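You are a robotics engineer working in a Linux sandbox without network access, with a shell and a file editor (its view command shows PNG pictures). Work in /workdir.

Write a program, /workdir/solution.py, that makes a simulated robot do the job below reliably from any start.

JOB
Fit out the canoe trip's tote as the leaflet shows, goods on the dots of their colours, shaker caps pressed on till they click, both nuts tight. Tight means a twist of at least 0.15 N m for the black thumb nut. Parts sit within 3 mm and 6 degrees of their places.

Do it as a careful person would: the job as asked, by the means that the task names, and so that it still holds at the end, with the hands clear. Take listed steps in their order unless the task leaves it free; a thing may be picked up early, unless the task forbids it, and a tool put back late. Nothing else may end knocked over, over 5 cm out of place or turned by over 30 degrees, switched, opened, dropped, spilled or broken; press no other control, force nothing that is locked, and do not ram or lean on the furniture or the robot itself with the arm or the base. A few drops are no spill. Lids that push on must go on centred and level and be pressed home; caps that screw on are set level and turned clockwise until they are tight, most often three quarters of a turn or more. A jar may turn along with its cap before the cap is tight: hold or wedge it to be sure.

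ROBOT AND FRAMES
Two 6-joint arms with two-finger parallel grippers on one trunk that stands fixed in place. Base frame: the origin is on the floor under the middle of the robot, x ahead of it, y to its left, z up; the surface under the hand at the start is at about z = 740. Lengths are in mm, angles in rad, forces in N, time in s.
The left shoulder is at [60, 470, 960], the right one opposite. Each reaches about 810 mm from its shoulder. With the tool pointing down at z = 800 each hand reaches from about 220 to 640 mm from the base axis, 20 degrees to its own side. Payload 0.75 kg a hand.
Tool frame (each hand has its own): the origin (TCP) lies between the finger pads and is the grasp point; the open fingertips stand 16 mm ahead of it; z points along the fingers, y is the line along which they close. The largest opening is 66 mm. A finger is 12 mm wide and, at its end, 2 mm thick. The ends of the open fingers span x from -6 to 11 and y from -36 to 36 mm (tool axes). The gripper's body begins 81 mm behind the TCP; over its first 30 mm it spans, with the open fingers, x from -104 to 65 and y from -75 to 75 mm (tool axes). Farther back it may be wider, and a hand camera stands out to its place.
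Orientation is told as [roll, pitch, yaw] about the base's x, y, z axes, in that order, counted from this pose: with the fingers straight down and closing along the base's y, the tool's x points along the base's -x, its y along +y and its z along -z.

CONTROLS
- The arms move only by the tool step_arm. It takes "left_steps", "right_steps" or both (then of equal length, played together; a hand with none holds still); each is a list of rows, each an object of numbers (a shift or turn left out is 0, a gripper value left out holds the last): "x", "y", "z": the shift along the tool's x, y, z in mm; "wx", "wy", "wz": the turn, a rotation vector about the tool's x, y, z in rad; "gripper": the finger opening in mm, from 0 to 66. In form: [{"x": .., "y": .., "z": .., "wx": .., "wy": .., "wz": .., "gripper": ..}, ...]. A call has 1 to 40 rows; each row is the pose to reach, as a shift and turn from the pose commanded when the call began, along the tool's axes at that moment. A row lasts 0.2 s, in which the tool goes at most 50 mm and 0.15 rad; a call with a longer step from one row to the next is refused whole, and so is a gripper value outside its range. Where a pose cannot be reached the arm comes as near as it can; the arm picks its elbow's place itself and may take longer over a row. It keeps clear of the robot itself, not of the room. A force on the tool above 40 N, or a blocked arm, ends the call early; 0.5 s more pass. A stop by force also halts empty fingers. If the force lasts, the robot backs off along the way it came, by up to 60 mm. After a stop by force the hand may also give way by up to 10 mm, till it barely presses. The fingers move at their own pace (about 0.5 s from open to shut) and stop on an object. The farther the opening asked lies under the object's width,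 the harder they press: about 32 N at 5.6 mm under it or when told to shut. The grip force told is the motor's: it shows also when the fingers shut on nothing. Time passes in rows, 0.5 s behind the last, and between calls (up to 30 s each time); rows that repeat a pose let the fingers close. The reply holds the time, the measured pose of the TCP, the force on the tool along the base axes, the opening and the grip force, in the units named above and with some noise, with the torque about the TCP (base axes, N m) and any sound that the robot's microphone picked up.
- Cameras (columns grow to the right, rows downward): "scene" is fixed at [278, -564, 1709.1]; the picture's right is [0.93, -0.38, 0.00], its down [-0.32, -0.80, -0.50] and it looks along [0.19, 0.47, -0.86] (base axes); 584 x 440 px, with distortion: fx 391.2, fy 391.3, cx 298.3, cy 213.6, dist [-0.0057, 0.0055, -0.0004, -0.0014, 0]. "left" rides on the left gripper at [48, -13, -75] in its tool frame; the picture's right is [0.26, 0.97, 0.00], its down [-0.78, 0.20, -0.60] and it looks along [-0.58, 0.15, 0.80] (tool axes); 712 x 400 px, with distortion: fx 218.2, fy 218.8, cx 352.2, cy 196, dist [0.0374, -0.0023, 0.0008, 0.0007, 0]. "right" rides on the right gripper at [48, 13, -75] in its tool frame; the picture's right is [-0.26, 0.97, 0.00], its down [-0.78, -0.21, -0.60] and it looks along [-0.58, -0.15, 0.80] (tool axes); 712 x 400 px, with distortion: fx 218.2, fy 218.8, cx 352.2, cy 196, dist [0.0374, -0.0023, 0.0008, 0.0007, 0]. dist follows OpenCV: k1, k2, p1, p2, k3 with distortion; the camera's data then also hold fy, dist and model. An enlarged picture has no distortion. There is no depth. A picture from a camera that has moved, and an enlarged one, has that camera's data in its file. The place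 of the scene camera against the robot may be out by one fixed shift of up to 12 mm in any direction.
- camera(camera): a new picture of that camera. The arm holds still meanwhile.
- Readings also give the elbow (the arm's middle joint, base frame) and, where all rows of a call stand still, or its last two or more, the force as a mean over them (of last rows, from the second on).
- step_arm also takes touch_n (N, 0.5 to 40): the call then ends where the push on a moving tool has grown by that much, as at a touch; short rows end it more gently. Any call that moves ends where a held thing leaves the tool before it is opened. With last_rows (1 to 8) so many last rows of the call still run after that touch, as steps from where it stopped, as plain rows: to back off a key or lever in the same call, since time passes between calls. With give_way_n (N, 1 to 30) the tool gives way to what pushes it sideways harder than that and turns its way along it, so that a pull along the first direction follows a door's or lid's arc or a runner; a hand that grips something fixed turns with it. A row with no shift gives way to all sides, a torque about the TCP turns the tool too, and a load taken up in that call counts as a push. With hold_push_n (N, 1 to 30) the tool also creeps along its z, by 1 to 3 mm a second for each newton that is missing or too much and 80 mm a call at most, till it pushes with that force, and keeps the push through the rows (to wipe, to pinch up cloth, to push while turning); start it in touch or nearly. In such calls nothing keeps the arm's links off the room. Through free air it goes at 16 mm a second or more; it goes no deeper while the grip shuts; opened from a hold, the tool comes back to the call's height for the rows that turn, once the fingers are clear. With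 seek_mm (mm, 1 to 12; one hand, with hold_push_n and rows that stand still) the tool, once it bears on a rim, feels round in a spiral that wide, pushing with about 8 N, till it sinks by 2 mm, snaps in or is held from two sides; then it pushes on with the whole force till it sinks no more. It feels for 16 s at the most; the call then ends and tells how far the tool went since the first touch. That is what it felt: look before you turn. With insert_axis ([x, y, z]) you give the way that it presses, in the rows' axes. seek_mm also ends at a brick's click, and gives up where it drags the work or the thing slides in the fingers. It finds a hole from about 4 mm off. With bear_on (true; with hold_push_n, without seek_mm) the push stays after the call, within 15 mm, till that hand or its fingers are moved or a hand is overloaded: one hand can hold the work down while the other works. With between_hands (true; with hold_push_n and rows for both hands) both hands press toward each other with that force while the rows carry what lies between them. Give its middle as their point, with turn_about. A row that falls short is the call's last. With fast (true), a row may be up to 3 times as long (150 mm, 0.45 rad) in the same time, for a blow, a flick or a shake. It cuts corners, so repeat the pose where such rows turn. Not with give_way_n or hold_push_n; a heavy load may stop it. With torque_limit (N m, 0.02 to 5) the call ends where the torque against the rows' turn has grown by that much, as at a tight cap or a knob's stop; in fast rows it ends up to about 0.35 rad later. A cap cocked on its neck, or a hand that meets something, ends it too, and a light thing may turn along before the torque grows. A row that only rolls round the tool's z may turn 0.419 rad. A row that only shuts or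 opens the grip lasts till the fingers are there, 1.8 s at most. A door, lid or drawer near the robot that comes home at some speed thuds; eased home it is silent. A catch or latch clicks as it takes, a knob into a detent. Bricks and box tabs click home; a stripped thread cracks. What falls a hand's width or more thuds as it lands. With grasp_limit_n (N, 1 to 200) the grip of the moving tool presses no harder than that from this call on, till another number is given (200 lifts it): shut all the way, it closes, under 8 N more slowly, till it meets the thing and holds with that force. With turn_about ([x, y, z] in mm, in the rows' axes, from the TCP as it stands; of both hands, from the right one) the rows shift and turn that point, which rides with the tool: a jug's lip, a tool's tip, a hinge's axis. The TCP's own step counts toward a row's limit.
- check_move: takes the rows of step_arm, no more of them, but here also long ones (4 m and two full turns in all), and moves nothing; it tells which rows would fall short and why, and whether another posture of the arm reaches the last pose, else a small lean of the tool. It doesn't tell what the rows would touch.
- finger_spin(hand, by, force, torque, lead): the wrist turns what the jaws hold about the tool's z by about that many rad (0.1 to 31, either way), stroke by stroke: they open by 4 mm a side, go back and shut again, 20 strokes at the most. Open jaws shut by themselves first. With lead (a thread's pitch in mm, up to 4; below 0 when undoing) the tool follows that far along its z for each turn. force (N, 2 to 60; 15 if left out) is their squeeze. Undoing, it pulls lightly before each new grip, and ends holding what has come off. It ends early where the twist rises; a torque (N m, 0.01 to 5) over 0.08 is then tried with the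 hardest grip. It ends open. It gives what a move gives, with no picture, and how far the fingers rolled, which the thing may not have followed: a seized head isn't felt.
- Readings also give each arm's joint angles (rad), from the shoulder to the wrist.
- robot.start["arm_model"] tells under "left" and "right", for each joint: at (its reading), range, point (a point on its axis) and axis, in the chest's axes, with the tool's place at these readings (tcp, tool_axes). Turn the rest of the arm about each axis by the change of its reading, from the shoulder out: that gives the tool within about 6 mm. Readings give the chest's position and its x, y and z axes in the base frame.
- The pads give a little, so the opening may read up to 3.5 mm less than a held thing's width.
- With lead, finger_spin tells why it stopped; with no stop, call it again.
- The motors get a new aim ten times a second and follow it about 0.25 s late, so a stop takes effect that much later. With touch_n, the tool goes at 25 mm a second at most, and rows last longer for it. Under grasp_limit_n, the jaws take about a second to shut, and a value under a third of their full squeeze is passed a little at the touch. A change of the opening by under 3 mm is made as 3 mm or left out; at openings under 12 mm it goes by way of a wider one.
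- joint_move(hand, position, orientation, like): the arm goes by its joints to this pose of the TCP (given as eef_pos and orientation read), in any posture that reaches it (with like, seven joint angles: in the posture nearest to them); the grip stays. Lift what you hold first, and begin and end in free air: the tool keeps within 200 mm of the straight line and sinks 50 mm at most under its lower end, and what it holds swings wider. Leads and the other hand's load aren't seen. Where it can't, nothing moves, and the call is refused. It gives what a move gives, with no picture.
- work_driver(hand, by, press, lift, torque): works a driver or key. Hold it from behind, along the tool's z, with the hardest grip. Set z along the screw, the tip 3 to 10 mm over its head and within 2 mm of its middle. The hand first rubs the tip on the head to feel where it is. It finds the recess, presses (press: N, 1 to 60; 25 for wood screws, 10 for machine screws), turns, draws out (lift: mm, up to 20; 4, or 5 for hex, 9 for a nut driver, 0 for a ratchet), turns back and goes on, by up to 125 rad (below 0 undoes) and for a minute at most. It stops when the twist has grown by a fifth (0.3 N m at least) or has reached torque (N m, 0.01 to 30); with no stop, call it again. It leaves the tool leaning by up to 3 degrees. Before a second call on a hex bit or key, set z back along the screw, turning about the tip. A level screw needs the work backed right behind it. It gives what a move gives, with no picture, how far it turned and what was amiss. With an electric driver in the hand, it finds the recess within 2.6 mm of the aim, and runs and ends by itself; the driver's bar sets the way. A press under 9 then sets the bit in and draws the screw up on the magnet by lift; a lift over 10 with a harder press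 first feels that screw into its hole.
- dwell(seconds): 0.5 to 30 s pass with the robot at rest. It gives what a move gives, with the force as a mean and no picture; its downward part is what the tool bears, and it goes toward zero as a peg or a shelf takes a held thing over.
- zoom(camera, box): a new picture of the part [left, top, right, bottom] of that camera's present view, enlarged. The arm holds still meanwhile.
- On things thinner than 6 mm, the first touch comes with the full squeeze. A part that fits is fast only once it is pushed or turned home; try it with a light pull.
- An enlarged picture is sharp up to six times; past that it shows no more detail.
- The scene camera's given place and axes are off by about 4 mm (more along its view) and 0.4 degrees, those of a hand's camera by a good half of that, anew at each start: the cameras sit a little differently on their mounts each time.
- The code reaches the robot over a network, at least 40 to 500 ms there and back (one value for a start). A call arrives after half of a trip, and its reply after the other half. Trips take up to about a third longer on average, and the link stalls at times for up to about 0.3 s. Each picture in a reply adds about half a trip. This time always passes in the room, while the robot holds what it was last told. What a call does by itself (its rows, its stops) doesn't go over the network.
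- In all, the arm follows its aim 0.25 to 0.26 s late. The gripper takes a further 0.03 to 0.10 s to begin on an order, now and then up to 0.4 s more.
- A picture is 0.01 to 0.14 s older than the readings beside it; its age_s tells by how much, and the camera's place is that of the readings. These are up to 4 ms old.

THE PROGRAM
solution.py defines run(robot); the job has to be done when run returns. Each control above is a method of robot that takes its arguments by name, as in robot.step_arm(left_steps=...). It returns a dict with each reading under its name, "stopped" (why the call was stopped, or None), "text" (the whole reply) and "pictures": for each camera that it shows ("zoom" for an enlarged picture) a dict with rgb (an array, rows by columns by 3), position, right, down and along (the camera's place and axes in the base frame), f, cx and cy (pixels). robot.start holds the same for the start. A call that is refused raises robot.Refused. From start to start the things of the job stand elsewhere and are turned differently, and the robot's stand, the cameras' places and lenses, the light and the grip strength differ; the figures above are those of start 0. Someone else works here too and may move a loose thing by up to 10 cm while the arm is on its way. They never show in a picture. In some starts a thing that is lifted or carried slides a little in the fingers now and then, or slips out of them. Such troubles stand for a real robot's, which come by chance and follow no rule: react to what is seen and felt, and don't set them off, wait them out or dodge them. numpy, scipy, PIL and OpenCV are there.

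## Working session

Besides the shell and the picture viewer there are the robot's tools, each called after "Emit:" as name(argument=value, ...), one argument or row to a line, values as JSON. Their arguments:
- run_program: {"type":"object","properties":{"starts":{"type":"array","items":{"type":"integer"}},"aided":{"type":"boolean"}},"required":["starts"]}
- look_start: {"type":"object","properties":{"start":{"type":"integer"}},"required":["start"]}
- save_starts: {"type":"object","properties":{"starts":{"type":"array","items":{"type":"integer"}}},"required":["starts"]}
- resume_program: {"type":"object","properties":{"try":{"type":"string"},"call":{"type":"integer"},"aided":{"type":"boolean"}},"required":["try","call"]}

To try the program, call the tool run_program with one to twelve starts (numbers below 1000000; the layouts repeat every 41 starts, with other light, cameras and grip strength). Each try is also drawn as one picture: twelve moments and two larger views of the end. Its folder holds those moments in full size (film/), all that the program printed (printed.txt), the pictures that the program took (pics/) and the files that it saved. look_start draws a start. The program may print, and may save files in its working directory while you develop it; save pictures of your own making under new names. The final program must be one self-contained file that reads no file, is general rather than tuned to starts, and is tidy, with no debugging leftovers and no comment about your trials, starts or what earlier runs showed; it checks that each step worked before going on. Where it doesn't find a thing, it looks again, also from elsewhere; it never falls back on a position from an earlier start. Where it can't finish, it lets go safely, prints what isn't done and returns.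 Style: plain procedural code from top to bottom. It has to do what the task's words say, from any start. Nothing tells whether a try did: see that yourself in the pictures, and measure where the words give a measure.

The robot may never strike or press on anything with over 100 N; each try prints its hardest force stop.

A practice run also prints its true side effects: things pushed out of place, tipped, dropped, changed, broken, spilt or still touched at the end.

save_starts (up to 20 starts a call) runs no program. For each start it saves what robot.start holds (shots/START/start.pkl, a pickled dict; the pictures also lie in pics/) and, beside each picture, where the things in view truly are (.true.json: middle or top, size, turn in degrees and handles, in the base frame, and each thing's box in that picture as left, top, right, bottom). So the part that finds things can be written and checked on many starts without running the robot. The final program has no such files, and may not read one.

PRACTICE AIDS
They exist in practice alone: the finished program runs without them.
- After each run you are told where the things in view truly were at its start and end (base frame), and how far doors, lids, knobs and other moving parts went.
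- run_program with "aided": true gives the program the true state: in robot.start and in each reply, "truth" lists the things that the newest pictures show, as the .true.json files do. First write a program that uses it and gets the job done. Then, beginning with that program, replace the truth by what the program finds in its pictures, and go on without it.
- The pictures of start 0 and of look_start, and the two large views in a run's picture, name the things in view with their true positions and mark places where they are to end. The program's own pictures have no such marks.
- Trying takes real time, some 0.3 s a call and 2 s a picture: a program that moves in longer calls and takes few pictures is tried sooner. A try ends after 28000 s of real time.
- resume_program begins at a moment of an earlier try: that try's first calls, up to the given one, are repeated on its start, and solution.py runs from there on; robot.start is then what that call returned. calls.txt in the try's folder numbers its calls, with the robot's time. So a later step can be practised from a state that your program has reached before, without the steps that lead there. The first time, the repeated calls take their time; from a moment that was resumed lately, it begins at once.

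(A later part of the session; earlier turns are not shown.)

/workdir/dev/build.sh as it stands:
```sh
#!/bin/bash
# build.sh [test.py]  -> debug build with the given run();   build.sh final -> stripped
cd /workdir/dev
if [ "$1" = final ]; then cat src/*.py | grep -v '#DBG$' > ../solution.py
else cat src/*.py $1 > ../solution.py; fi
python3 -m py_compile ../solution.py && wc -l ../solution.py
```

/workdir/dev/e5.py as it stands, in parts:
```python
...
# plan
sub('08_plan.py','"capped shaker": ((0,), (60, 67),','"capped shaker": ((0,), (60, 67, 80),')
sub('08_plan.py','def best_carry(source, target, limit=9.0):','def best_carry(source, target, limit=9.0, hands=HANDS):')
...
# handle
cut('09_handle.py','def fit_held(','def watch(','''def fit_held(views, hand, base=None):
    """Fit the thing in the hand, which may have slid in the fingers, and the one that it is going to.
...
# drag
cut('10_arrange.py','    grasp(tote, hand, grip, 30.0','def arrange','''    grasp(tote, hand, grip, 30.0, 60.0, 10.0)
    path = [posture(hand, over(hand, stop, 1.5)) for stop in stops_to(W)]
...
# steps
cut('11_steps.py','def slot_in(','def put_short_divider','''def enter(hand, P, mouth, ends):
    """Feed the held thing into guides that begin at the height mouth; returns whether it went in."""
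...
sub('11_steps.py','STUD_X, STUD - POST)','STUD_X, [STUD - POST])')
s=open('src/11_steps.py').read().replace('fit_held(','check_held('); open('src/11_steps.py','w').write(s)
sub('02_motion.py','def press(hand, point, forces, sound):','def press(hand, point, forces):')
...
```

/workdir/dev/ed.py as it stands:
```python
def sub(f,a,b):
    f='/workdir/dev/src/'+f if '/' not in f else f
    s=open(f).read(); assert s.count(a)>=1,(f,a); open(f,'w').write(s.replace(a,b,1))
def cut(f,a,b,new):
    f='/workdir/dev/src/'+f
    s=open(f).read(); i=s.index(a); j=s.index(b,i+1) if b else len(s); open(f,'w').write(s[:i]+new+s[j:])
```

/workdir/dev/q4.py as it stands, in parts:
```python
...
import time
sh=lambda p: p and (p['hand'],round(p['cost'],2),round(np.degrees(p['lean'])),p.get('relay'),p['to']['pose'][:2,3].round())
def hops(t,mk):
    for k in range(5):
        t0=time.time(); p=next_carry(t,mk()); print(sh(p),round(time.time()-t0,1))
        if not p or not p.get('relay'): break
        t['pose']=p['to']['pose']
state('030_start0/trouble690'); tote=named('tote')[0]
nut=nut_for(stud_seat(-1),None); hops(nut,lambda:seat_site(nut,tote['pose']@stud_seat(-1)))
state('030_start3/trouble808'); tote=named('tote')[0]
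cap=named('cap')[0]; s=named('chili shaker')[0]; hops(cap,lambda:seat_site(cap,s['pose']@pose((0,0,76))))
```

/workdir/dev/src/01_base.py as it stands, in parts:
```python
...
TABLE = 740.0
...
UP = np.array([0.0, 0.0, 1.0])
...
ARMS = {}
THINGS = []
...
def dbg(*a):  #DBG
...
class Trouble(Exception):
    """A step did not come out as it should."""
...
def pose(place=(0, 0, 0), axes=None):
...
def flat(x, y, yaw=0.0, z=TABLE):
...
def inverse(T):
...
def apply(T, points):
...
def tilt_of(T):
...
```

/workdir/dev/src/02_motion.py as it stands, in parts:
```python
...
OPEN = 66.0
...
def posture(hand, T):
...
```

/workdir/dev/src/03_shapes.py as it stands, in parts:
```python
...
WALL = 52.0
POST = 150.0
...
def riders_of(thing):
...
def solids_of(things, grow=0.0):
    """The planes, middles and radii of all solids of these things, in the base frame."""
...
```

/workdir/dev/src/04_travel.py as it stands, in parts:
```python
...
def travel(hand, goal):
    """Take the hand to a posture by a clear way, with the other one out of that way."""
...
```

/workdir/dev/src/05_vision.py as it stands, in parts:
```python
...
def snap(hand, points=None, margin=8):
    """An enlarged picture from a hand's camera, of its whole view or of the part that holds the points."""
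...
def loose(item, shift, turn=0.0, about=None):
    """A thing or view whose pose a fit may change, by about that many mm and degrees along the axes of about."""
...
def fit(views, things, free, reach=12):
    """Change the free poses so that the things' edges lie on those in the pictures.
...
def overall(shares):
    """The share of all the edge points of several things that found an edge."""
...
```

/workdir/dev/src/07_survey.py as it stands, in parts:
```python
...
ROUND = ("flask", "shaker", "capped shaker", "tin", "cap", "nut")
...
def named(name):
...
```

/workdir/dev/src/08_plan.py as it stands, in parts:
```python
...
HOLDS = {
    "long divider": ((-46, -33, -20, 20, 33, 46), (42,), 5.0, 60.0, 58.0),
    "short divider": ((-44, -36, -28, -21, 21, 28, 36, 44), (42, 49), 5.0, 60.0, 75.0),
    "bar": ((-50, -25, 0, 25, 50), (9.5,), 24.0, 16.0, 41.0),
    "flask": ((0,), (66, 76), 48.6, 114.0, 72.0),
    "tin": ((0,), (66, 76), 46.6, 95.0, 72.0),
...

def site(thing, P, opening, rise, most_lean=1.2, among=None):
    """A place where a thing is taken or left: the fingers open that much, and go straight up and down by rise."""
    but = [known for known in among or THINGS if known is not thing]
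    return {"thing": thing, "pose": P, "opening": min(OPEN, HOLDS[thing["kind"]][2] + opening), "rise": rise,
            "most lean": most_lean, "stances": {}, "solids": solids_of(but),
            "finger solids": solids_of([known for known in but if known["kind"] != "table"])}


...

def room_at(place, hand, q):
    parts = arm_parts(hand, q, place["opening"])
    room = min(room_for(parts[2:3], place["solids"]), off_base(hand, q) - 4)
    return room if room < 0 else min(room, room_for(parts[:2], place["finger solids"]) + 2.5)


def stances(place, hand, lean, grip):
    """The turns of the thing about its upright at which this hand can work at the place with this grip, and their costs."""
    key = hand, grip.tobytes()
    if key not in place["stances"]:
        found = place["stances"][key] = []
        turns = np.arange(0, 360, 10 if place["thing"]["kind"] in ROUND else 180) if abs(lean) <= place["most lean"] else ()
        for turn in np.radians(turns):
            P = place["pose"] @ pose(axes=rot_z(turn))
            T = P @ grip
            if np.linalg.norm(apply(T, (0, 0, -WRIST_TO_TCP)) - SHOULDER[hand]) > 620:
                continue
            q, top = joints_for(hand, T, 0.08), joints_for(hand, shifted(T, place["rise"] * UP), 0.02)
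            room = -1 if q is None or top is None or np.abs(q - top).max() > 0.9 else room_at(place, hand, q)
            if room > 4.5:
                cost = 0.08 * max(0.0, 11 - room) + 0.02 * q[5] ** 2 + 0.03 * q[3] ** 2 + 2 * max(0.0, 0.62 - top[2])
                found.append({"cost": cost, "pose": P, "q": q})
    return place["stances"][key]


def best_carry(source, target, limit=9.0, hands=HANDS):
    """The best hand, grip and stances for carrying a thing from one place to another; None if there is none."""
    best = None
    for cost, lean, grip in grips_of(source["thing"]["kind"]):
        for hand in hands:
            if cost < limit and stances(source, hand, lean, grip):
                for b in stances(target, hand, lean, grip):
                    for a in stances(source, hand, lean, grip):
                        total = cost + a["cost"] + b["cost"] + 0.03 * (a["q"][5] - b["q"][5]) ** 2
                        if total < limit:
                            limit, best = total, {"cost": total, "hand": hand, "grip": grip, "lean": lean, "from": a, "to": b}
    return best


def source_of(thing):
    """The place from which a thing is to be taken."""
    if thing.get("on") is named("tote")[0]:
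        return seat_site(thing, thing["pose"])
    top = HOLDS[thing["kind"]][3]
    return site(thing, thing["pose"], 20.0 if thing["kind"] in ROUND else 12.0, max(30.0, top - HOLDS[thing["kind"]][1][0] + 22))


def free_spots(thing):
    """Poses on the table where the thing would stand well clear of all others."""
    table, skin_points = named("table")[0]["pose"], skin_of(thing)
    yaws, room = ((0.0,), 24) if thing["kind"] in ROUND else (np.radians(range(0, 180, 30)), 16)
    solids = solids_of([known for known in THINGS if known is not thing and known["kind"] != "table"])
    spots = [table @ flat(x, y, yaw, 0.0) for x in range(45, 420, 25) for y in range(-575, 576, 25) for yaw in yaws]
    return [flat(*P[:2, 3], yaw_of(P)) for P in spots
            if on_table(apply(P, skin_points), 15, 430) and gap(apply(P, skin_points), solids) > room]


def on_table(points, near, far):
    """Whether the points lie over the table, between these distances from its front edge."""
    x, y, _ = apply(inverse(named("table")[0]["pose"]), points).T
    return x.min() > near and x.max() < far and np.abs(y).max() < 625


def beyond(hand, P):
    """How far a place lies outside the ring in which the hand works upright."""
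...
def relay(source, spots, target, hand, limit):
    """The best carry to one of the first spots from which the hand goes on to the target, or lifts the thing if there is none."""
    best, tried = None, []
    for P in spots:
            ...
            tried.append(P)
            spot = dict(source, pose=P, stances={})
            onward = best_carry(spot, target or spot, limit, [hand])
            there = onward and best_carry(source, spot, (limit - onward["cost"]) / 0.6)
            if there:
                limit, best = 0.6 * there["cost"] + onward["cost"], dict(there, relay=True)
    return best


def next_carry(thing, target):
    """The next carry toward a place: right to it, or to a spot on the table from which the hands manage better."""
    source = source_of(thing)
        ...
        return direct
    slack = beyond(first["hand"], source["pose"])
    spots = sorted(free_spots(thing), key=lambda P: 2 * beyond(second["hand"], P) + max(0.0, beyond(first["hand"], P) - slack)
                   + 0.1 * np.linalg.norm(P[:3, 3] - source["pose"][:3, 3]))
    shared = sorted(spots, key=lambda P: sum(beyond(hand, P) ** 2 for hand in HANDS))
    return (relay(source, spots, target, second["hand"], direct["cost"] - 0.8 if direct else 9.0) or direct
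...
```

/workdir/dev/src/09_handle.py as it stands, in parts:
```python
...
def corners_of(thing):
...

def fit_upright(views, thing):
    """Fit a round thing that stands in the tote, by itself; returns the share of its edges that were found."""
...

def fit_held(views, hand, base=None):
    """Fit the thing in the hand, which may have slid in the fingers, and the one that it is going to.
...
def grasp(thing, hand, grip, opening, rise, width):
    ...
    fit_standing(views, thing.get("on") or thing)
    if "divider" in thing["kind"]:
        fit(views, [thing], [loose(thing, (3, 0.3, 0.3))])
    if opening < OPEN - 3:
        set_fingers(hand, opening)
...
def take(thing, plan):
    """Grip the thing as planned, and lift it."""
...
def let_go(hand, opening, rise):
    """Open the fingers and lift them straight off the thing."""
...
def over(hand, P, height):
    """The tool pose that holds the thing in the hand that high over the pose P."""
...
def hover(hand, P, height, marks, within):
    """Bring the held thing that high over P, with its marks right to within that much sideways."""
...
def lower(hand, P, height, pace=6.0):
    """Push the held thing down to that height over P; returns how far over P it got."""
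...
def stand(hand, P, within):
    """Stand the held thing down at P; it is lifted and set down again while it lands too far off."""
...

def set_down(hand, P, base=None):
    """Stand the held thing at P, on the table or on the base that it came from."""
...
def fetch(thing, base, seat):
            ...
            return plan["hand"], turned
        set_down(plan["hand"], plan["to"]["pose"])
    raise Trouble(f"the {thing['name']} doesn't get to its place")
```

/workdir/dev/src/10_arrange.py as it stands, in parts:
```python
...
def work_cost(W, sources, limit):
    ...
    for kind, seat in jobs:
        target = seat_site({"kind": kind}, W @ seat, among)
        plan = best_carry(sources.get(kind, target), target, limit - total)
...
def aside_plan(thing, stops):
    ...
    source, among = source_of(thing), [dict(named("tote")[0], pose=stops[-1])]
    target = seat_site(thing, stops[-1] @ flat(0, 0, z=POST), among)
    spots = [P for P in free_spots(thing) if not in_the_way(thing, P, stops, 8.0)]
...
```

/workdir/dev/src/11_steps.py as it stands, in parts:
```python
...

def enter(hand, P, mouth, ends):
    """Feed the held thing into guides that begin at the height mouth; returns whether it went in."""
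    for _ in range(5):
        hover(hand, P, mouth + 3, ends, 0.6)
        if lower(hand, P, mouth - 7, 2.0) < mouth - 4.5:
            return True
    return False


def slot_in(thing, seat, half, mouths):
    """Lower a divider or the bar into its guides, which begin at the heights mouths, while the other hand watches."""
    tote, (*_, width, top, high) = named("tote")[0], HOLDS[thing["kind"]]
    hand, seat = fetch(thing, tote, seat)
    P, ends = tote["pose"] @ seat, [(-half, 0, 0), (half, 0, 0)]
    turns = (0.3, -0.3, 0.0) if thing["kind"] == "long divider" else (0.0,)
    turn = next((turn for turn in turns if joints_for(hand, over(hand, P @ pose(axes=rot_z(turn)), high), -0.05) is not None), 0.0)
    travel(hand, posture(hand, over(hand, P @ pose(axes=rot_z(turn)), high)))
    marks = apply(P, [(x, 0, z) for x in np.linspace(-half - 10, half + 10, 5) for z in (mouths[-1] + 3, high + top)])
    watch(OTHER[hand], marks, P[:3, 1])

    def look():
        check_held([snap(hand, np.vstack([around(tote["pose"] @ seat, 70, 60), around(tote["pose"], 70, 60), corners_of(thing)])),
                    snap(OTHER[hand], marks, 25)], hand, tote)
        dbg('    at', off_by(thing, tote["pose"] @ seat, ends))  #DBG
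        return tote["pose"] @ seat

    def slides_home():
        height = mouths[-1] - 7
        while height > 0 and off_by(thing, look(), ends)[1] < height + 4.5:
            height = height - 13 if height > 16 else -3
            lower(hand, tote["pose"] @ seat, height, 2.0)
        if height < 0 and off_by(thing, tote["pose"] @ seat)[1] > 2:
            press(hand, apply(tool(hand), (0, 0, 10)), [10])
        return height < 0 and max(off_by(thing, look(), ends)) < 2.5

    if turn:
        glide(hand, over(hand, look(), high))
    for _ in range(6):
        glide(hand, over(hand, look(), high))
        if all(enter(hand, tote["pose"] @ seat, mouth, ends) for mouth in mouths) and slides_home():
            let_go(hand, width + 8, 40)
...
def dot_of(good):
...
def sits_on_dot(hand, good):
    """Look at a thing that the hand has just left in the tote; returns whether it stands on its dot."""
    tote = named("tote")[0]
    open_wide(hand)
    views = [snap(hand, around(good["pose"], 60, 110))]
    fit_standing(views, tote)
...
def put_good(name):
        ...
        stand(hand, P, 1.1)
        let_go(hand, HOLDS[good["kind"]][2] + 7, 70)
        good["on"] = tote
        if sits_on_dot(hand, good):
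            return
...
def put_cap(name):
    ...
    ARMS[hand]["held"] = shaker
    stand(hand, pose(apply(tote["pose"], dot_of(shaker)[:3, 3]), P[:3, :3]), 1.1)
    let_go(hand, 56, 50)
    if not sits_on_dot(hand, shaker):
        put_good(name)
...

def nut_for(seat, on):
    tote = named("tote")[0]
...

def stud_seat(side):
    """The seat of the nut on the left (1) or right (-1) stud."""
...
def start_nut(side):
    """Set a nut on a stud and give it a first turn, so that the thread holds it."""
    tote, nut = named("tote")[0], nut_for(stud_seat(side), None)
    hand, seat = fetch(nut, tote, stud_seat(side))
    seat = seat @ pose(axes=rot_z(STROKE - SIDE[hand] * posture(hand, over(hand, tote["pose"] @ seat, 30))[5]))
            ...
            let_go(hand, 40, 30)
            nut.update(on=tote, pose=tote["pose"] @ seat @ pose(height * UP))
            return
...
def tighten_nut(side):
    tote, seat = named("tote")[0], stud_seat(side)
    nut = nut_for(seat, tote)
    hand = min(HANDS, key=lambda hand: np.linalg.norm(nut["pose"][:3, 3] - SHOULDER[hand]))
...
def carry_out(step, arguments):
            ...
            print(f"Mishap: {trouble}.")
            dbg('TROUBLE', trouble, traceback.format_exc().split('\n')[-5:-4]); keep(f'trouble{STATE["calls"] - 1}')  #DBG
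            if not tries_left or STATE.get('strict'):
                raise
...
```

```bash
cd /workdir/dev && cat > e6.py <<'E'
from ed import *
cut('08_plan.py','def site(','def room_at','''def site(thing, P, base, among=None):
    """A place on the table or on a base where a thing is taken or left; the fingers go straight up and down by rise."""
    _, heights, width, top, high = HOLDS[thing["kind"]]
    snug = base is not None and base["kind"] != "rack"
    others = [known for known in among or THINGS if known is not thing]
    return {"thing": thing, "pose": P, "base": base, "stances": {},
            "opening": min(OPEN, width + (7 if snug else 20 if thing["kind"] in ROUND else 12)),
            "rise": high if snug else max(30.0, top - heights[0] + 22),
            "solids": solids_of(others), "finger solids": solids_of([known for known in others if known["kind"] != "table"])}


def source_of(thing):
    return site(thing, thing["pose"], thing.get("on"))


def seat_site(thing, base, seat, among=None):
    """The place where a thing is to end; a nut has to get there in an upright hand."""
    return dict(site(thing, base["pose"] @ seat, base, among), upright=thing["kind"] == "nut")


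''')
cut('08_plan.py','''def source_of(thing):
    """The place from''','def free_spots','')
sub('08_plan.py','''if abs(lean) <= place["most lean"] else ()
        for turn in np.radians(turns):''','''
        for turn in np.radians(() if lean and place.get("upright") else turns):''')
sub('08_plan.py','ROUND else 180) \n','ROUND else 180)\n')
sub('08_plan.py','''"lean": lean, "from": a, "to": b}''','''"from": a, "to": b, "onto": target}''')
sub('08_plan.py','def on_table(','''def perches():
    """Flat tops in the tote, on which a cap or a nut may wait for the other hand."""
    tops = {"capped shaker": (0,), "tin": (0,), "bar": (-50, 0, 50)}
    return [pose(apply(rider["pose"], (x, 0, HOLDS[rider["kind"]][3])))
            for rider in riders_of(named("tote")[0]) for x in tops.get(rider["kind"], ())]


def on_table(''')
sub('08_plan.py','''            spot = dict(source, pose=P, stances={})
            onward = best_carry(spot, target or''','''            spot = site(source["thing"], P, named("tote")[0] if P[2, 3] > TABLE + WALL else None)
            onward = best_carry(spot, target or''')
sub('08_plan.py','''dict(there, relay=True)''','''there''')
sub('08_plan.py','''    spots = sorted(free_spots(thing), key=lambda P: 2 * beyond(second["hand"], P) + max(0.0, beyond(first["hand"], P) - slack)
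                   + 0.1 * np.linalg.norm(P[:3, 3] - source["pose"][:3, 3]))
''','''    spots = free_spots(thing) + (perches() if thing["kind"] in ("cap", "nut") else [])
    spots.sort(key=lambda P: 2 * beyond(second["hand"], P) + max(0.0, beyond(first["hand"], P) - slack)
               + 0.1 * np.linalg.norm(P[:3, 3] - source["pose"][:3, 3]))
''')
cut('09_handle.py','def fit_upright','def fit_held','''def fit_rider(views, thing):
    """Fit a thing by itself on the base on which it stands; returns the share of its edges that were found."""
    entry = loose(thing, (2, 2, 0.3), (0.2, 0.2, 0))
    share = overall(fit(views, [thing], [entry]))
    dbg('    rider', thing['name'], share, thing['pose'][:3, 3] - entry['first'][:3, 3])  #DBG
    if share < 0.4:
        thing["pose"] = entry["first"]
    return share


''')
sub('09_handle.py','''    if "divider" in thing["kind"]:
        fit(views, [thing], [loose(thing, (3, 0.3, 0.3))])
''','''    if thing.get("on"):
        fit_rider(views, thing)
''')
cut('09_handle.py','def set_down(',None,'''def enter(hand, P, mouth, ends):
    """Feed the held thing into guides that begin at the height mouth; returns whether it went in."""
    for _ in range(5):
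        hover(hand, P, mouth + 3, ends, 0.6)
        if lower(hand, P, mouth - 7, 2.0) < mouth - 4.5:
            return True
    return False


def leave(hand, P, base):
    """Let go of the held thing, which stands at about P."""
    thing = ARMS[hand]["held"]
    thing.update(on=base, pose=pose((*thing["pose"][:2, 3], P[2, 3]), P[:3, :3]))
    place = source_of(thing)
    let_go(hand, place["opening"], place["rise"])


def set_down(hand, P, base):
    """Stand the held thing at P, on the table or on a base."""
    thing = ARMS[hand]["held"]
    travel(hand, posture(hand, over(hand, P, site(thing, P, base)["rise"])))
    fit_held([snap(hand, corners_of(thing), 15)], hand)
    if "divider" in thing["kind"]:
        enter(hand, P, 14, [(-50, 0, 0), (50, 0, 0)])
    else:
        hover(hand, P, 6, [(0, 0, 0)], 1.5)
    lower(hand, P, -3, 3.0)
    leave(hand, P, base)


def fetch(thing, base, seat):
    """Bring the thing into the hand that can take it to its seat on the base; returns that hand and the seat as turned for it."""
    for _ in range(5):
        target = seat_site(thing, base, seat)
        plan = next_carry(thing, target)
        if plan is None:
            raise Trouble(f"no hand can bring the {thing['name']} to its place")
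        dbg('plan', thing['name'], plan['hand'], plan['cost'], 180 - math.degrees(tilt_of(plan['grip'])), plan['onto'] is not target, plan['to']['pose'][:3, 3])  #DBG
        turned = inverse(base["pose"]) @ plan["to"]["pose"]
        take(thing, plan)
        if plan["onto"] is target:
            return plan["hand"], turned
        set_down(plan["hand"], plan["to"]["pose"], plan["onto"]["base"])
    raise Trouble(f"the {thing['name']} doesn't get to its place")


''')
cut('11_steps.py','def enter(','def slot_in','')
sub('10_arrange.py','seat_site({"kind": kind}, W @ seat, among)','seat_site({"kind": kind}, among[0], seat, among)')
sub('10_arrange.py','seat_site(thing, stops[-1] @ flat(0, 0, z=POST), among)','seat_site(thing, among[0], flat(0, 0, z=POST), among)')
sub('10_arrange.py','spot = dict(source, pose=P, stances={})','spot = site(thing, P, None)')
sub('10_arrange.py','plan["to"]["pose"])','plan["to"]["pose"], None)')
s=open('src/11_steps.py').read().replace('fit_upright(','fit_rider('); open('src/11_steps.py','w').write(s)
sub('11_steps.py','''        let_go(hand, HOLDS[good["kind"]][2] + 7, 70)
        good["on"] = tote
''','''        leave(hand, P, tote)
''')
sub('11_steps.py','''    stand(hand, pose(apply(tote["pose"], dot_of(shaker)[:3, 3]), P[:3, :3]), 1.1)
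    let_go(hand, 56, 50)
''','''    P = pose(apply(tote["pose"], dot_of(shaker)[:3, 3]), P[:3, :3])
    stand(hand, P, 1.1)
    leave(hand, P, tote)
''')
sub('q4.py' if 0 else '/workdir/dev/q4.py','''round(np.degrees(p['lean'])),p.get('relay'),p['to']['pose'][:2,3].round())''','''round(180-np.degrees(tilt_of(p['grip']))),p['to']['pose'][:3,3].round())''')
s=open('q4.py').read().replace("p=next_carry(t,mk())","tg=mk(); p=next_carry(t,tg)").replace("not p.get('relay')","p['onto'] is tg").replace("t['pose']=p['to']['pose']","t['pose']=p['to']['pose']; t['on']=p['onto']['base']").replace("tote['pose']@stud_seat(-1)","tote,stud_seat(-1)").replace("s['pose']@pose((0,0,76))","s,pose((0,0,76))"); open('q4.py','w').write(s)
E
python3 e6.py && ./build.sh ulib.py && python3 q4.py; grep -n "most lean\|seat_site\|fit_upright" src/*.py
```

```text
2240 ../solution.py
('left', np.float64(0.26), 12, array([357., -42., 905.])) 2.8
('right', np.float64(0.45), 0, array([ 356., -138.,  906.])) 0.2
('right', np.float64(0.42), 12, array([448.,   7., 837.])) 1.3
('left', np.float64(0.76), 12, array([444., 140., 824.])) 0.2
src/08_plan.py:52:def seat_site(thing, base, seat, among=None):
src/09_handle.py:227:        target = seat_site(thing, base, seat)
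src/10_arrange.py:57:        target = seat_site({"kind": kind}, among[0], seat, among)
src/10_arrange.py:95:    target = seat_site(thing, among[0], flat(0, 0, z=POST), among)
```

```bash
cd /workdir/dev && cat > e7.py <<'E'
from ed import *
cut('11_steps.py','def nut_for(','def stud_seat','')
sub('11_steps.py','''    tote, nut = named("tote")[0], nut_for(stud_seat(side), None)
''','''    tote = named("tote")[0]
    nut = max((nut for nut in named("nut") if "side" not in nut), key=lambda nut: side * nut["pose"][1, 3])
''')
sub('11_steps.py','nut.update(on=tote, pose=tote["pose"] @ seat @ pose(height * UP))','nut.update(on=tote, side=side, pose=tote["pose"] @ seat @ pose(height * UP))')
sub('11_steps.py','nut = nut_for(seat, tote)','nut = next(nut for nut in named("nut") if nut.get("side") == side)')
sub('11_steps.py','''traceback.format_exc().split('\\n')[-5:-4]''','''[f.name for f in traceback.extract_tb(trouble.__traceback__)]''')
E
python3 e7.py && ./build.sh ulib.py; cp -r src src_0226a
```

```text
2235 ../solution.py
```

Emit:
run_program(
  starts=[4,0,2,3,6,9],
)

```text
start 4: the program ran to its end; ended at 2484 s after 1339 calls; force stops 0; side effects: none; picture: runs/032_start4/film.png
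truly, at the start (base frame, mm): plywood tote middle [429.0, 55.0, 828.0], turned -91.0 degrees; long divider middle [420.0, 270.0, 778.0], turned 0.0 degrees; short divider middle [420.0, 310.0, 778.0], turned 0.0 degrees; short divider middle [420.0, 350.0, 778.0], turned 0.0 degrees; short divider middle [420.0, 390.0, 778.0], turned 0.0 degrees; salt shaker middle [436.0, -265.0, 782.0], turned -25.0 degrees; pepper shaker middle [588.0, 95.0, 782.0], turned -56.0 degrees; cinnamon shaker middle [677.0, -338.0, 782.0], turned 11.0 degrees; chili shaker middle [536.0, -208.0, 782.0], turned -29.0 degrees; oil flask middle [368.0, -390.0, 797.0], turned 2.0 degrees; syrup flask middle [462.0, -141.0, 797.0], turned -5.0 degrees; soap flask middle [508.0, -364.0, 797.0], turned -173.0 degrees; match tin middle [648.0, -190.0, 787.0], turned -157.0 degrees; carrying bar middle [286.0, 84.0, 748.0], turned 93.0 degrees; shaker cap middle [306.0, -138.0, 747.0], turned -161.0 degrees; shaker cap middle [325.0, -465.0, 747.0], turned -172.0 degrees
truly, at the end (base frame, mm): plywood tote middle [385.0, 18.0, 828.0], turned -108.0 degrees; long divider middle [386.0, 18.0, 779.0], turned -107.0 degrees; short divider middle [366.0, -45.0, 779.0], turned -18.0 degrees; short divider middle [386.0, 18.0, 779.0], turned -17.0 degrees; short divider middle [406.0, 81.0, 779.0], turned -18.0 degrees; salt shaker middle [384.0, 123.0, 791.0], turned 57.0 degrees; pepper shaker middle [361.0, 60.0, 791.0], turned -103.0 degrees; cinnamon shaker middle [343.0, -3.0, 791.0], turned 35.0 degrees; chili shaker middle [327.0, -66.0, 791.0], turned -64.0 degrees; oil flask middle [446.0, 103.0, 806.0], turned -45.0 degrees; syrup flask middle [427.0, 40.0, 806.0], turned -33.0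 degrees; soap flask middle [409.0, -22.0, 806.0], turned -149.0 degrees; match tin middle [388.0, -87.0, 796.0], turned -164.0 degrees; carrying bar middle [385.0, 18.0, 898.0], turned 72.0 degrees; shaker cap middle [362.0, 60.0, 832.0], turned 149.0 degrees; shaker cap middle [327.0, -66.0, 831.0], turned -118.0 degrees
Mishap: the nut isn't in the fingers.
Mishap: the nut isn't in the fingers.
Mishap: the nut is tight before it is down.
Mishap: the nut is tight before it is down.

start 0: the program ran to its end; ended at 1906 s after 1042 calls; force stops 0; side effects: none; picture: runs/032_start0/film.png
truly, at the start (base frame, mm): plywood tote middle [449.0, -35.0, 828.0], turned -88.0 degrees; long divider middle [470.0, 220.0, 778.0], turned 0.0 degrees; short divider middle [470.0, 260.0, 778.0], turned 0.0 degrees; short divider middle [470.0, 300.0, 778.0], turned 0.0 degrees; short divider middle [470.0, 340.0, 778.0], turned 0.0 degrees; salt shaker middle [632.0, -78.0, 782.0], turned 179.0 degrees; pepper shaker middle [556.0, -261.0, 782.0], turned -3.0 degrees; cinnamon shaker middle [535.0, -472.0, 782.0], turned 107.0 degrees; chili shaker middle [440.0, -276.0, 782.0], turned 156.0 degrees; oil flask middle [320.0, -463.0, 797.0], turned 138.0 degrees; syrup flask middle [579.0, -185.0, 797.0], turned 107.0 degrees; soap flask middle [438.0, -375.0, 797.0], turned -18.0 degrees; match tin middle [593.0, -372.0, 787.0], turned -175.0 degrees; carrying bar middle [336.0, -17.0, 748.0], turned -92.0 degrees; shaker cap middle [347.0, -233.0, 747.0], turned 5.0 degrees; shaker cap middle [329.0, -352.0, 747.0], turned -74.0 degrees
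truly, at the end (base frame, mm): plywood tote middle [317.0, -21.0, 828.0], turned -108.0 degrees; long divider middle [317.0, -21.0, 779.0], turned -108.0 degrees; short divider middle [297.0, -84.0, 779.0], turned -18.0 degrees; short divider middle [317.0, -21.0, 779.0], turned -18.0 degrees; short divider middle [338.0, 42.0, 779.0], turned -18.0 degrees; salt shaker middle [316.0, 84.0, 791.0], turned -169.0 degrees; pepper shaker middle [295.0, 21.0, 791.0], turned 9.0 degrees; cinnamon shaker middle [276.0, -41.0, 791.0], turned 148.0 degrees; chili shaker middle [256.0, -105.0, 791.0], turned 129.0 degrees; oil flask middle [379.0, 63.0, 806.0], turned 145.0 degrees; syrup flask middle [360.0, 1.0, 806.0], turned 119.0 degrees; soap flask middle [340.0, -64.0, 806.0], turned 7.0 degrees; match tin middle [319.0, -125.0, 796.0], turned -134.0 degrees; carrying bar middle [317.0, -21.0, 898.0], turned -108.0 degrees; shaker cap middle [295.0, 21.0, 831.0], turned 6.0 degrees; shaker cap middle [276.0, -41.0, 831.0], turned -53.0 degrees
Mishap: the nut isn't in the fingers.
Mishap: the nut doesn't show on its stud.
Mishap: the nut isn't in the fingers.
Mishap: the nut isn't in the fingers.
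Stopped, since the nut isn't in the fingers. Not done: tightening the right nut, tightening the left nut.

start 2: the program ran to its end; ended at 1022 s after 531 calls; force stops 0; side effects: none; picture: runs/032_start2/film.png
truly, at the start (base frame, mm): plywood tote middle [471.0, 44.0, 828.0], turned 49.0 degrees; long divider middle [420.0, 270.0, 778.0], turned 0.0 degrees; short divider middle [420.0, 310.0, 778.0], turned 0.0 degrees; short divider middle [420.0, 350.0, 778.0], turned 0.0 degrees; short divider middle [420.0, 390.0, 778.0], turned 0.0 degrees; salt shaker middle [740.0, -184.0, 782.0], turned 7.0 degrees; pepper shaker middle [463.0, -428.0, 782.0], turned 60.0 degrees; cinnamon shaker middle [648.0, -184.0, 782.0], turned -91.0 degrees; chili shaker middle [381.0, -172.0, 782.0], turned -100.0 degrees; oil flask middle [429.0, -291.0, 797.0], turned -115.0 degrees; syrup flask middle [278.0, -325.0, 797.0], turned 82.0 degrees; soap flask middle [459.0, -205.0, 797.0], turned 91.0 degrees; match tin middle [558.0, -179.0, 787.0], turned -78.0 degrees; carrying bar middle [268.0, 80.0, 748.0], turned -86.0 degrees; shaker cap middle [270.0, -169.0, 747.0], turned -157.0 degrees; shaker cap middle [293.0, -253.0, 747.0], turned -13.0 degrees
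truly, at the end (base frame, mm): plywood tote middle [425.0, 70.0, 828.0], turned 89.0 degrees; long divider middle [425.0, 71.0, 779.0], turned -90.0 degrees; short divider middle [424.0, 4.0, 779.0], turned -1.0 degrees; short divider middle [425.0, 70.0, 779.0], turned -1.0 degrees; short divider middle [426.0, 136.0, 779.0], turned -1.0 degrees; salt shaker middle [740.0, -184.0, 782.0], turned 7.0 degrees; pepper shaker middle [458.0, 38.0, 791.0], turned 89.0 degrees; cinnamon shaker middle [457.0, 103.0, 791.0], turned -142.0 degrees; chili shaker middle [381.0, -172.0, 782.0], turned -100.0 degrees; oil flask middle [391.0, -28.0, 806.0], turned -78.0 degrees; syrup flask middle [392.0, 39.0, 806.0], turned 112.0 degrees; soap flask middle [392.0, 104.0, 806.0], turned 71.0 degrees; match tin middle [393.0, 170.0, 796.0], turned -69.0 degrees; carrying bar middle [268.0, 80.0, 748.0], turned -86.0 degrees; shaker cap middle [270.0, -169.0, 747.0], turned -157.0 degrees; shaker cap middle [293.0, -253.0, 747.0], turned -13.0 degrees
Mishap: no hand can bring the salt shaker to its place.
Mishap: no hand can bring the salt shaker to its place.
Mishap: no hand can bring the salt shaker to its place.
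Mishap: no hand can bring the salt shaker to its place.
Stopped, since no hand can bring the salt shaker to its place. Not done: the salt shaker, the chili shaker, the pepper shaker's cap, the cinnamon shaker's cap, the salt shaker's cap, the chili shaker's cap, the bar, starting the right nut, starting the left nut, tightening the right nut, tightening the left nut.

start 3: the program ran to its end; ended at 2205 s after 1113 calls; force stops 0; side effects: none; picture: runs/032_start3/film.png
truly, at the start (base frame, mm): plywood tote middle [558.0, 4.0, 828.0], turned 127.0 degrees; long divider middle [520.0, 220.0, 778.0], turned 0.0 degrees; short divider middle [520.0, 260.0, 778.0], turned 0.0 degrees; short divider middle [520.0, 300.0, 778.0], turned 0.0 degrees; short divider middle [520.0, 340.0, 778.0], turned 0.0 degrees; salt shaker middle [463.0, -284.0, 782.0], turned 36.0 degrees; pepper shaker middle [343.0, -392.0, 782.0], turned 90.0 degrees; cinnamon shaker middle [733.0, -302.0, 782.0], turned -19.0 degrees; chili shaker middle [515.0, -391.0, 782.0], turned -60.0 degrees; oil flask middle [585.0, -243.0, 797.0], turned -46.0 degrees; syrup flask middle [702.0, -227.0, 797.0], turned -82.0 degrees; soap flask middle [642.0, -502.0, 797.0], turned -71.0 degrees; match tin middle [614.0, -363.0, 787.0], turned -71.0 degrees; carrying bar middle [360.0, 8.0, 748.0], turned -96.0 degrees; shaker cap middle [360.0, -213.0, 747.0], turned -82.0 degrees; shaker cap middle [361.0, -297.0, 747.0], turned 146.0 degrees
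truly, at the end (base frame, mm): plywood tote middle [361.0, -17.0, 828.0], turned 58.0 degrees; long divider middle [361.0, -17.0, 779.0], turned -122.0 degrees; short divider middle [326.0, -72.0, 779.0], turned -32.0 degrees; short divider middle [361.0, -17.0, 779.0], turned -32.0 degrees; short divider middle [396.0, 39.0, 779.0], turned -32.0 degrees; salt shaker middle [335.0, -118.0, 791.0], turned 23.0 degrees; pepper shaker middle [371.0, -62.0, 791.0], turned 78.0 degrees; cinnamon shaker middle [404.0, -6.0, 791.0], turned 19.0 degrees; chili shaker middle [441.0, 49.0, 791.0], turned 167.0 degrees; oil flask middle [281.0, -83.0, 806.0], turned -38.0 degrees; syrup flask middle [316.0, -26.0, 806.0], turned -94.0 degrees; soap flask middle [350.0, 29.0, 806.0], turned -44.0 degrees; match tin middle [388.0, 86.0, 796.0], turned -43.0 degrees; carrying bar middle [360.0, -16.0, 898.0], turned -122.0 degrees; shaker cap middle [371.0, -62.0, 831.0], turned -104.0 degrees; shaker cap middle [404.0, -6.0, 831.0], turned -176.0 degrees
Mishap: the bar isn't where it was.
Mishap: the nut isn't in the fingers.
Mishap: the nut isn't in the fingers.
Mishap: the nut isn't in the fingers.
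Mishap: the nut isn't in the fingers.
Stopped, since the nut isn't in the fingers. Not done: tightening the right nut, tightening the left nut.

start 6: the program ran to its end; ended at 2606 s after 1379 calls; force stops 1, the hardest at 42 N; side effects: none; picture: runs/032_start6/film.png
truly, at the start (base frame, mm): plywood tote middle [596.0, 81.0, 828.0], turned 106.0 degrees; long divider middle [520.0, 270.0, 778.0], turned 0.0 degrees; short divider middle [520.0, 310.0, 778.0], turned 0.0 degrees; short divider middle [520.0, 350.0, 778.0], turned 0.0 degrees; short divider middle [520.0, 390.0, 778.0], turned 0.0 degrees; salt shaker middle [435.0, -425.0, 782.0], turned 92.0 degrees; pepper shaker middle [557.0, -151.0, 782.0], turned 124.0 degrees; cinnamon shaker middle [637.0, -239.0, 782.0], turned -7.0 degrees; chili shaker middle [371.0, -177.0, 782.0], turned -88.0 degrees; oil flask middle [527.0, -251.0, 797.0], turned -38.0 degrees; syrup flask middle [714.0, -308.0, 797.0], turned 59.0 degrees; soap flask middle [716.0, -148.0, 797.0], turned -166.0 degrees; match tin middle [662.0, -444.0, 787.0], turned 136.0 degrees; carrying bar middle [386.0, 29.0, 748.0], turned 102.0 degrees; shaker cap middle [460.0, -332.0, 747.0], turned 64.0 degrees; shaker cap middle [367.0, -311.0, 747.0], turned 98.0 degrees
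truly, at the end (base frame, mm): plywood tote middle [436.0, 35.0, 828.0], turned 52.0 degrees; long divider middle [436.0, 35.0, 779.0], turned -128.0 degrees; short divider middle [395.0, -18.0, 779.0], turned -38.0 degrees; short divider middle [436.0, 34.0, 779.0], turned -38.0 degrees; short divider middle [476.0, 87.0, 779.0], turned -38.0 degrees; salt shaker middle [401.0, -63.0, 791.0], turned -8.0 degrees; pepper shaker middle [439.0, -12.0, 791.0], turned 156.0 degrees; cinnamon shaker middle [482.0, 40.0, 791.0], turned -90.0 degrees; chili shaker middle [523.0, 91.0, 791.0], turned -12.0 degrees; oil flask middle [349.0, -23.0, 806.0], turned -26.0 degrees; syrup flask middle [390.0, 30.0, 806.0], turned 61.0 degrees; soap flask middle [430.0, 80.0, 806.0], turned 177.0 degrees; match tin middle [470.0, 134.0, 796.0], turned 137.0 degrees; carrying bar middle [436.0, 35.0, 898.0], turned 51.0 degrees; shaker cap middle [482.0, 40.0, 831.0], turned 14.0 degrees; shaker cap middle [439.0, -12.0, 831.0], turned 109.0 degrees
Mishap: the right hand was stopped on its way.
Mishap: the nut isn't in the fingers.
Mishap: the nut isn't in the fingers.
Mishap: the nut isn't in the fingers.
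Mishap: the left hand met something.
Mishap: the nut isn't in the fingers.
Mishap: the nut isn't in the fingers.
Mishap: the left hand can't reach its place.
Stopped, since the left hand can't reach its place. Not done: tightening the left nut.

start 9: the program ran to its end; ended at 214 s after 103 calls; force stops 0; side effects: none; picture: runs/032_start9/film.png
truly, at the start (base frame, mm): plywood tote middle [482.0, -27.0, 828.0], turned 82.0 degrees; long divider middle [470.0, 170.0, 778.0], turned 0.0 degrees; short divider middle [470.0, 210.0, 778.0], turned 0.0 degrees; short divider middle [470.0, 250.0, 778.0], turned 0.0 degrees; short divider middle [470.0, 290.0, 778.0], turned 0.0 degrees; salt shaker middle [635.0, -212.0, 782.0], turned -39.0 degrees; pepper shaker middle [548.0, -239.0, 782.0], turned -81.0 degrees; cinnamon shaker middle [475.0, -258.0, 782.0], turned -96.0 degrees; chili shaker middle [315.0, -432.0, 782.0], turned -90.0 degrees; oil flask middle [728.0, -378.0, 797.0], turned -118.0 degrees; syrup flask middle [677.0, -493.0, 797.0], turned 5.0 degrees; soap flask middle [371.0, -542.0, 797.0], turned 138.0 degrees; match tin middle [601.0, -402.0, 787.0], turned -73.0 degrees; carrying bar middle [332.0, -52.0, 748.0], turned -88.0 degrees; shaker cap middle [396.0, -281.0, 747.0], turned -63.0 degrees; shaker cap middle [506.0, -354.0, 747.0], turned 148.0 degrees
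truly, at the end (base frame, mm): plywood tote middle [482.0, -27.0, 828.0], turned 82.0 degrees; long divider middle [470.0, 170.0, 778.0], turned 0.0 degrees; short divider middle [470.0, 210.0, 778.0], turned 0.0 degrees; short divider middle [470.0, 250.0, 778.0], turned 0.0 degrees; short divider middle [470.0, 290.0, 778.0], turned 0.0 degrees; salt shaker middle [635.0, -212.0, 782.0], turned -39.0 degrees; pepper shaker middle [548.0, -239.0, 782.0], turned -81.0 degrees; cinnamon shaker middle [475.0, -258.0, 782.0], turned -96.0 degrees; chili shaker middle [315.0, -432.0, 782.0], turned -90.0 degrees; oil flask middle [728.0, -378.0, 797.0], turned -118.0 degrees; syrup flask middle [677.0, -493.0, 797.0], turned 5.0 degrees; soap flask middle [371.0, -542.0, 797.0], turned 138.0 degrees; match tin middle [601.0, -402.0, 787.0], turned -73.0 degrees; carrying bar middle [333.0, -52.0, 748.0], turned -89.0 degrees; shaker cap middle [396.0, -281.0, 747.0], turned -63.0 degrees; shaker cap middle [506.0, -354.0, 747.0], turned 148.0 degrees
Mishap: the right hand finds no clear way.
Stopped, since the right hand was stopped on its way. Not done: the tote's place, the long divider, short divider 1, short divider 2, short divider 3, the syrup flask, the soap flask, the oil flask, the match tin, the pepper shaker, the cinnamon shaker, the salt shaker, the chili shaker, the pepper shaker's cap, the cinnamon shaker's cap, the salt shaker's cap, the chili shaker's cap, the bar, starting the right nut, starting the left nut, tightening the right nut, tightening the left nut.
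```

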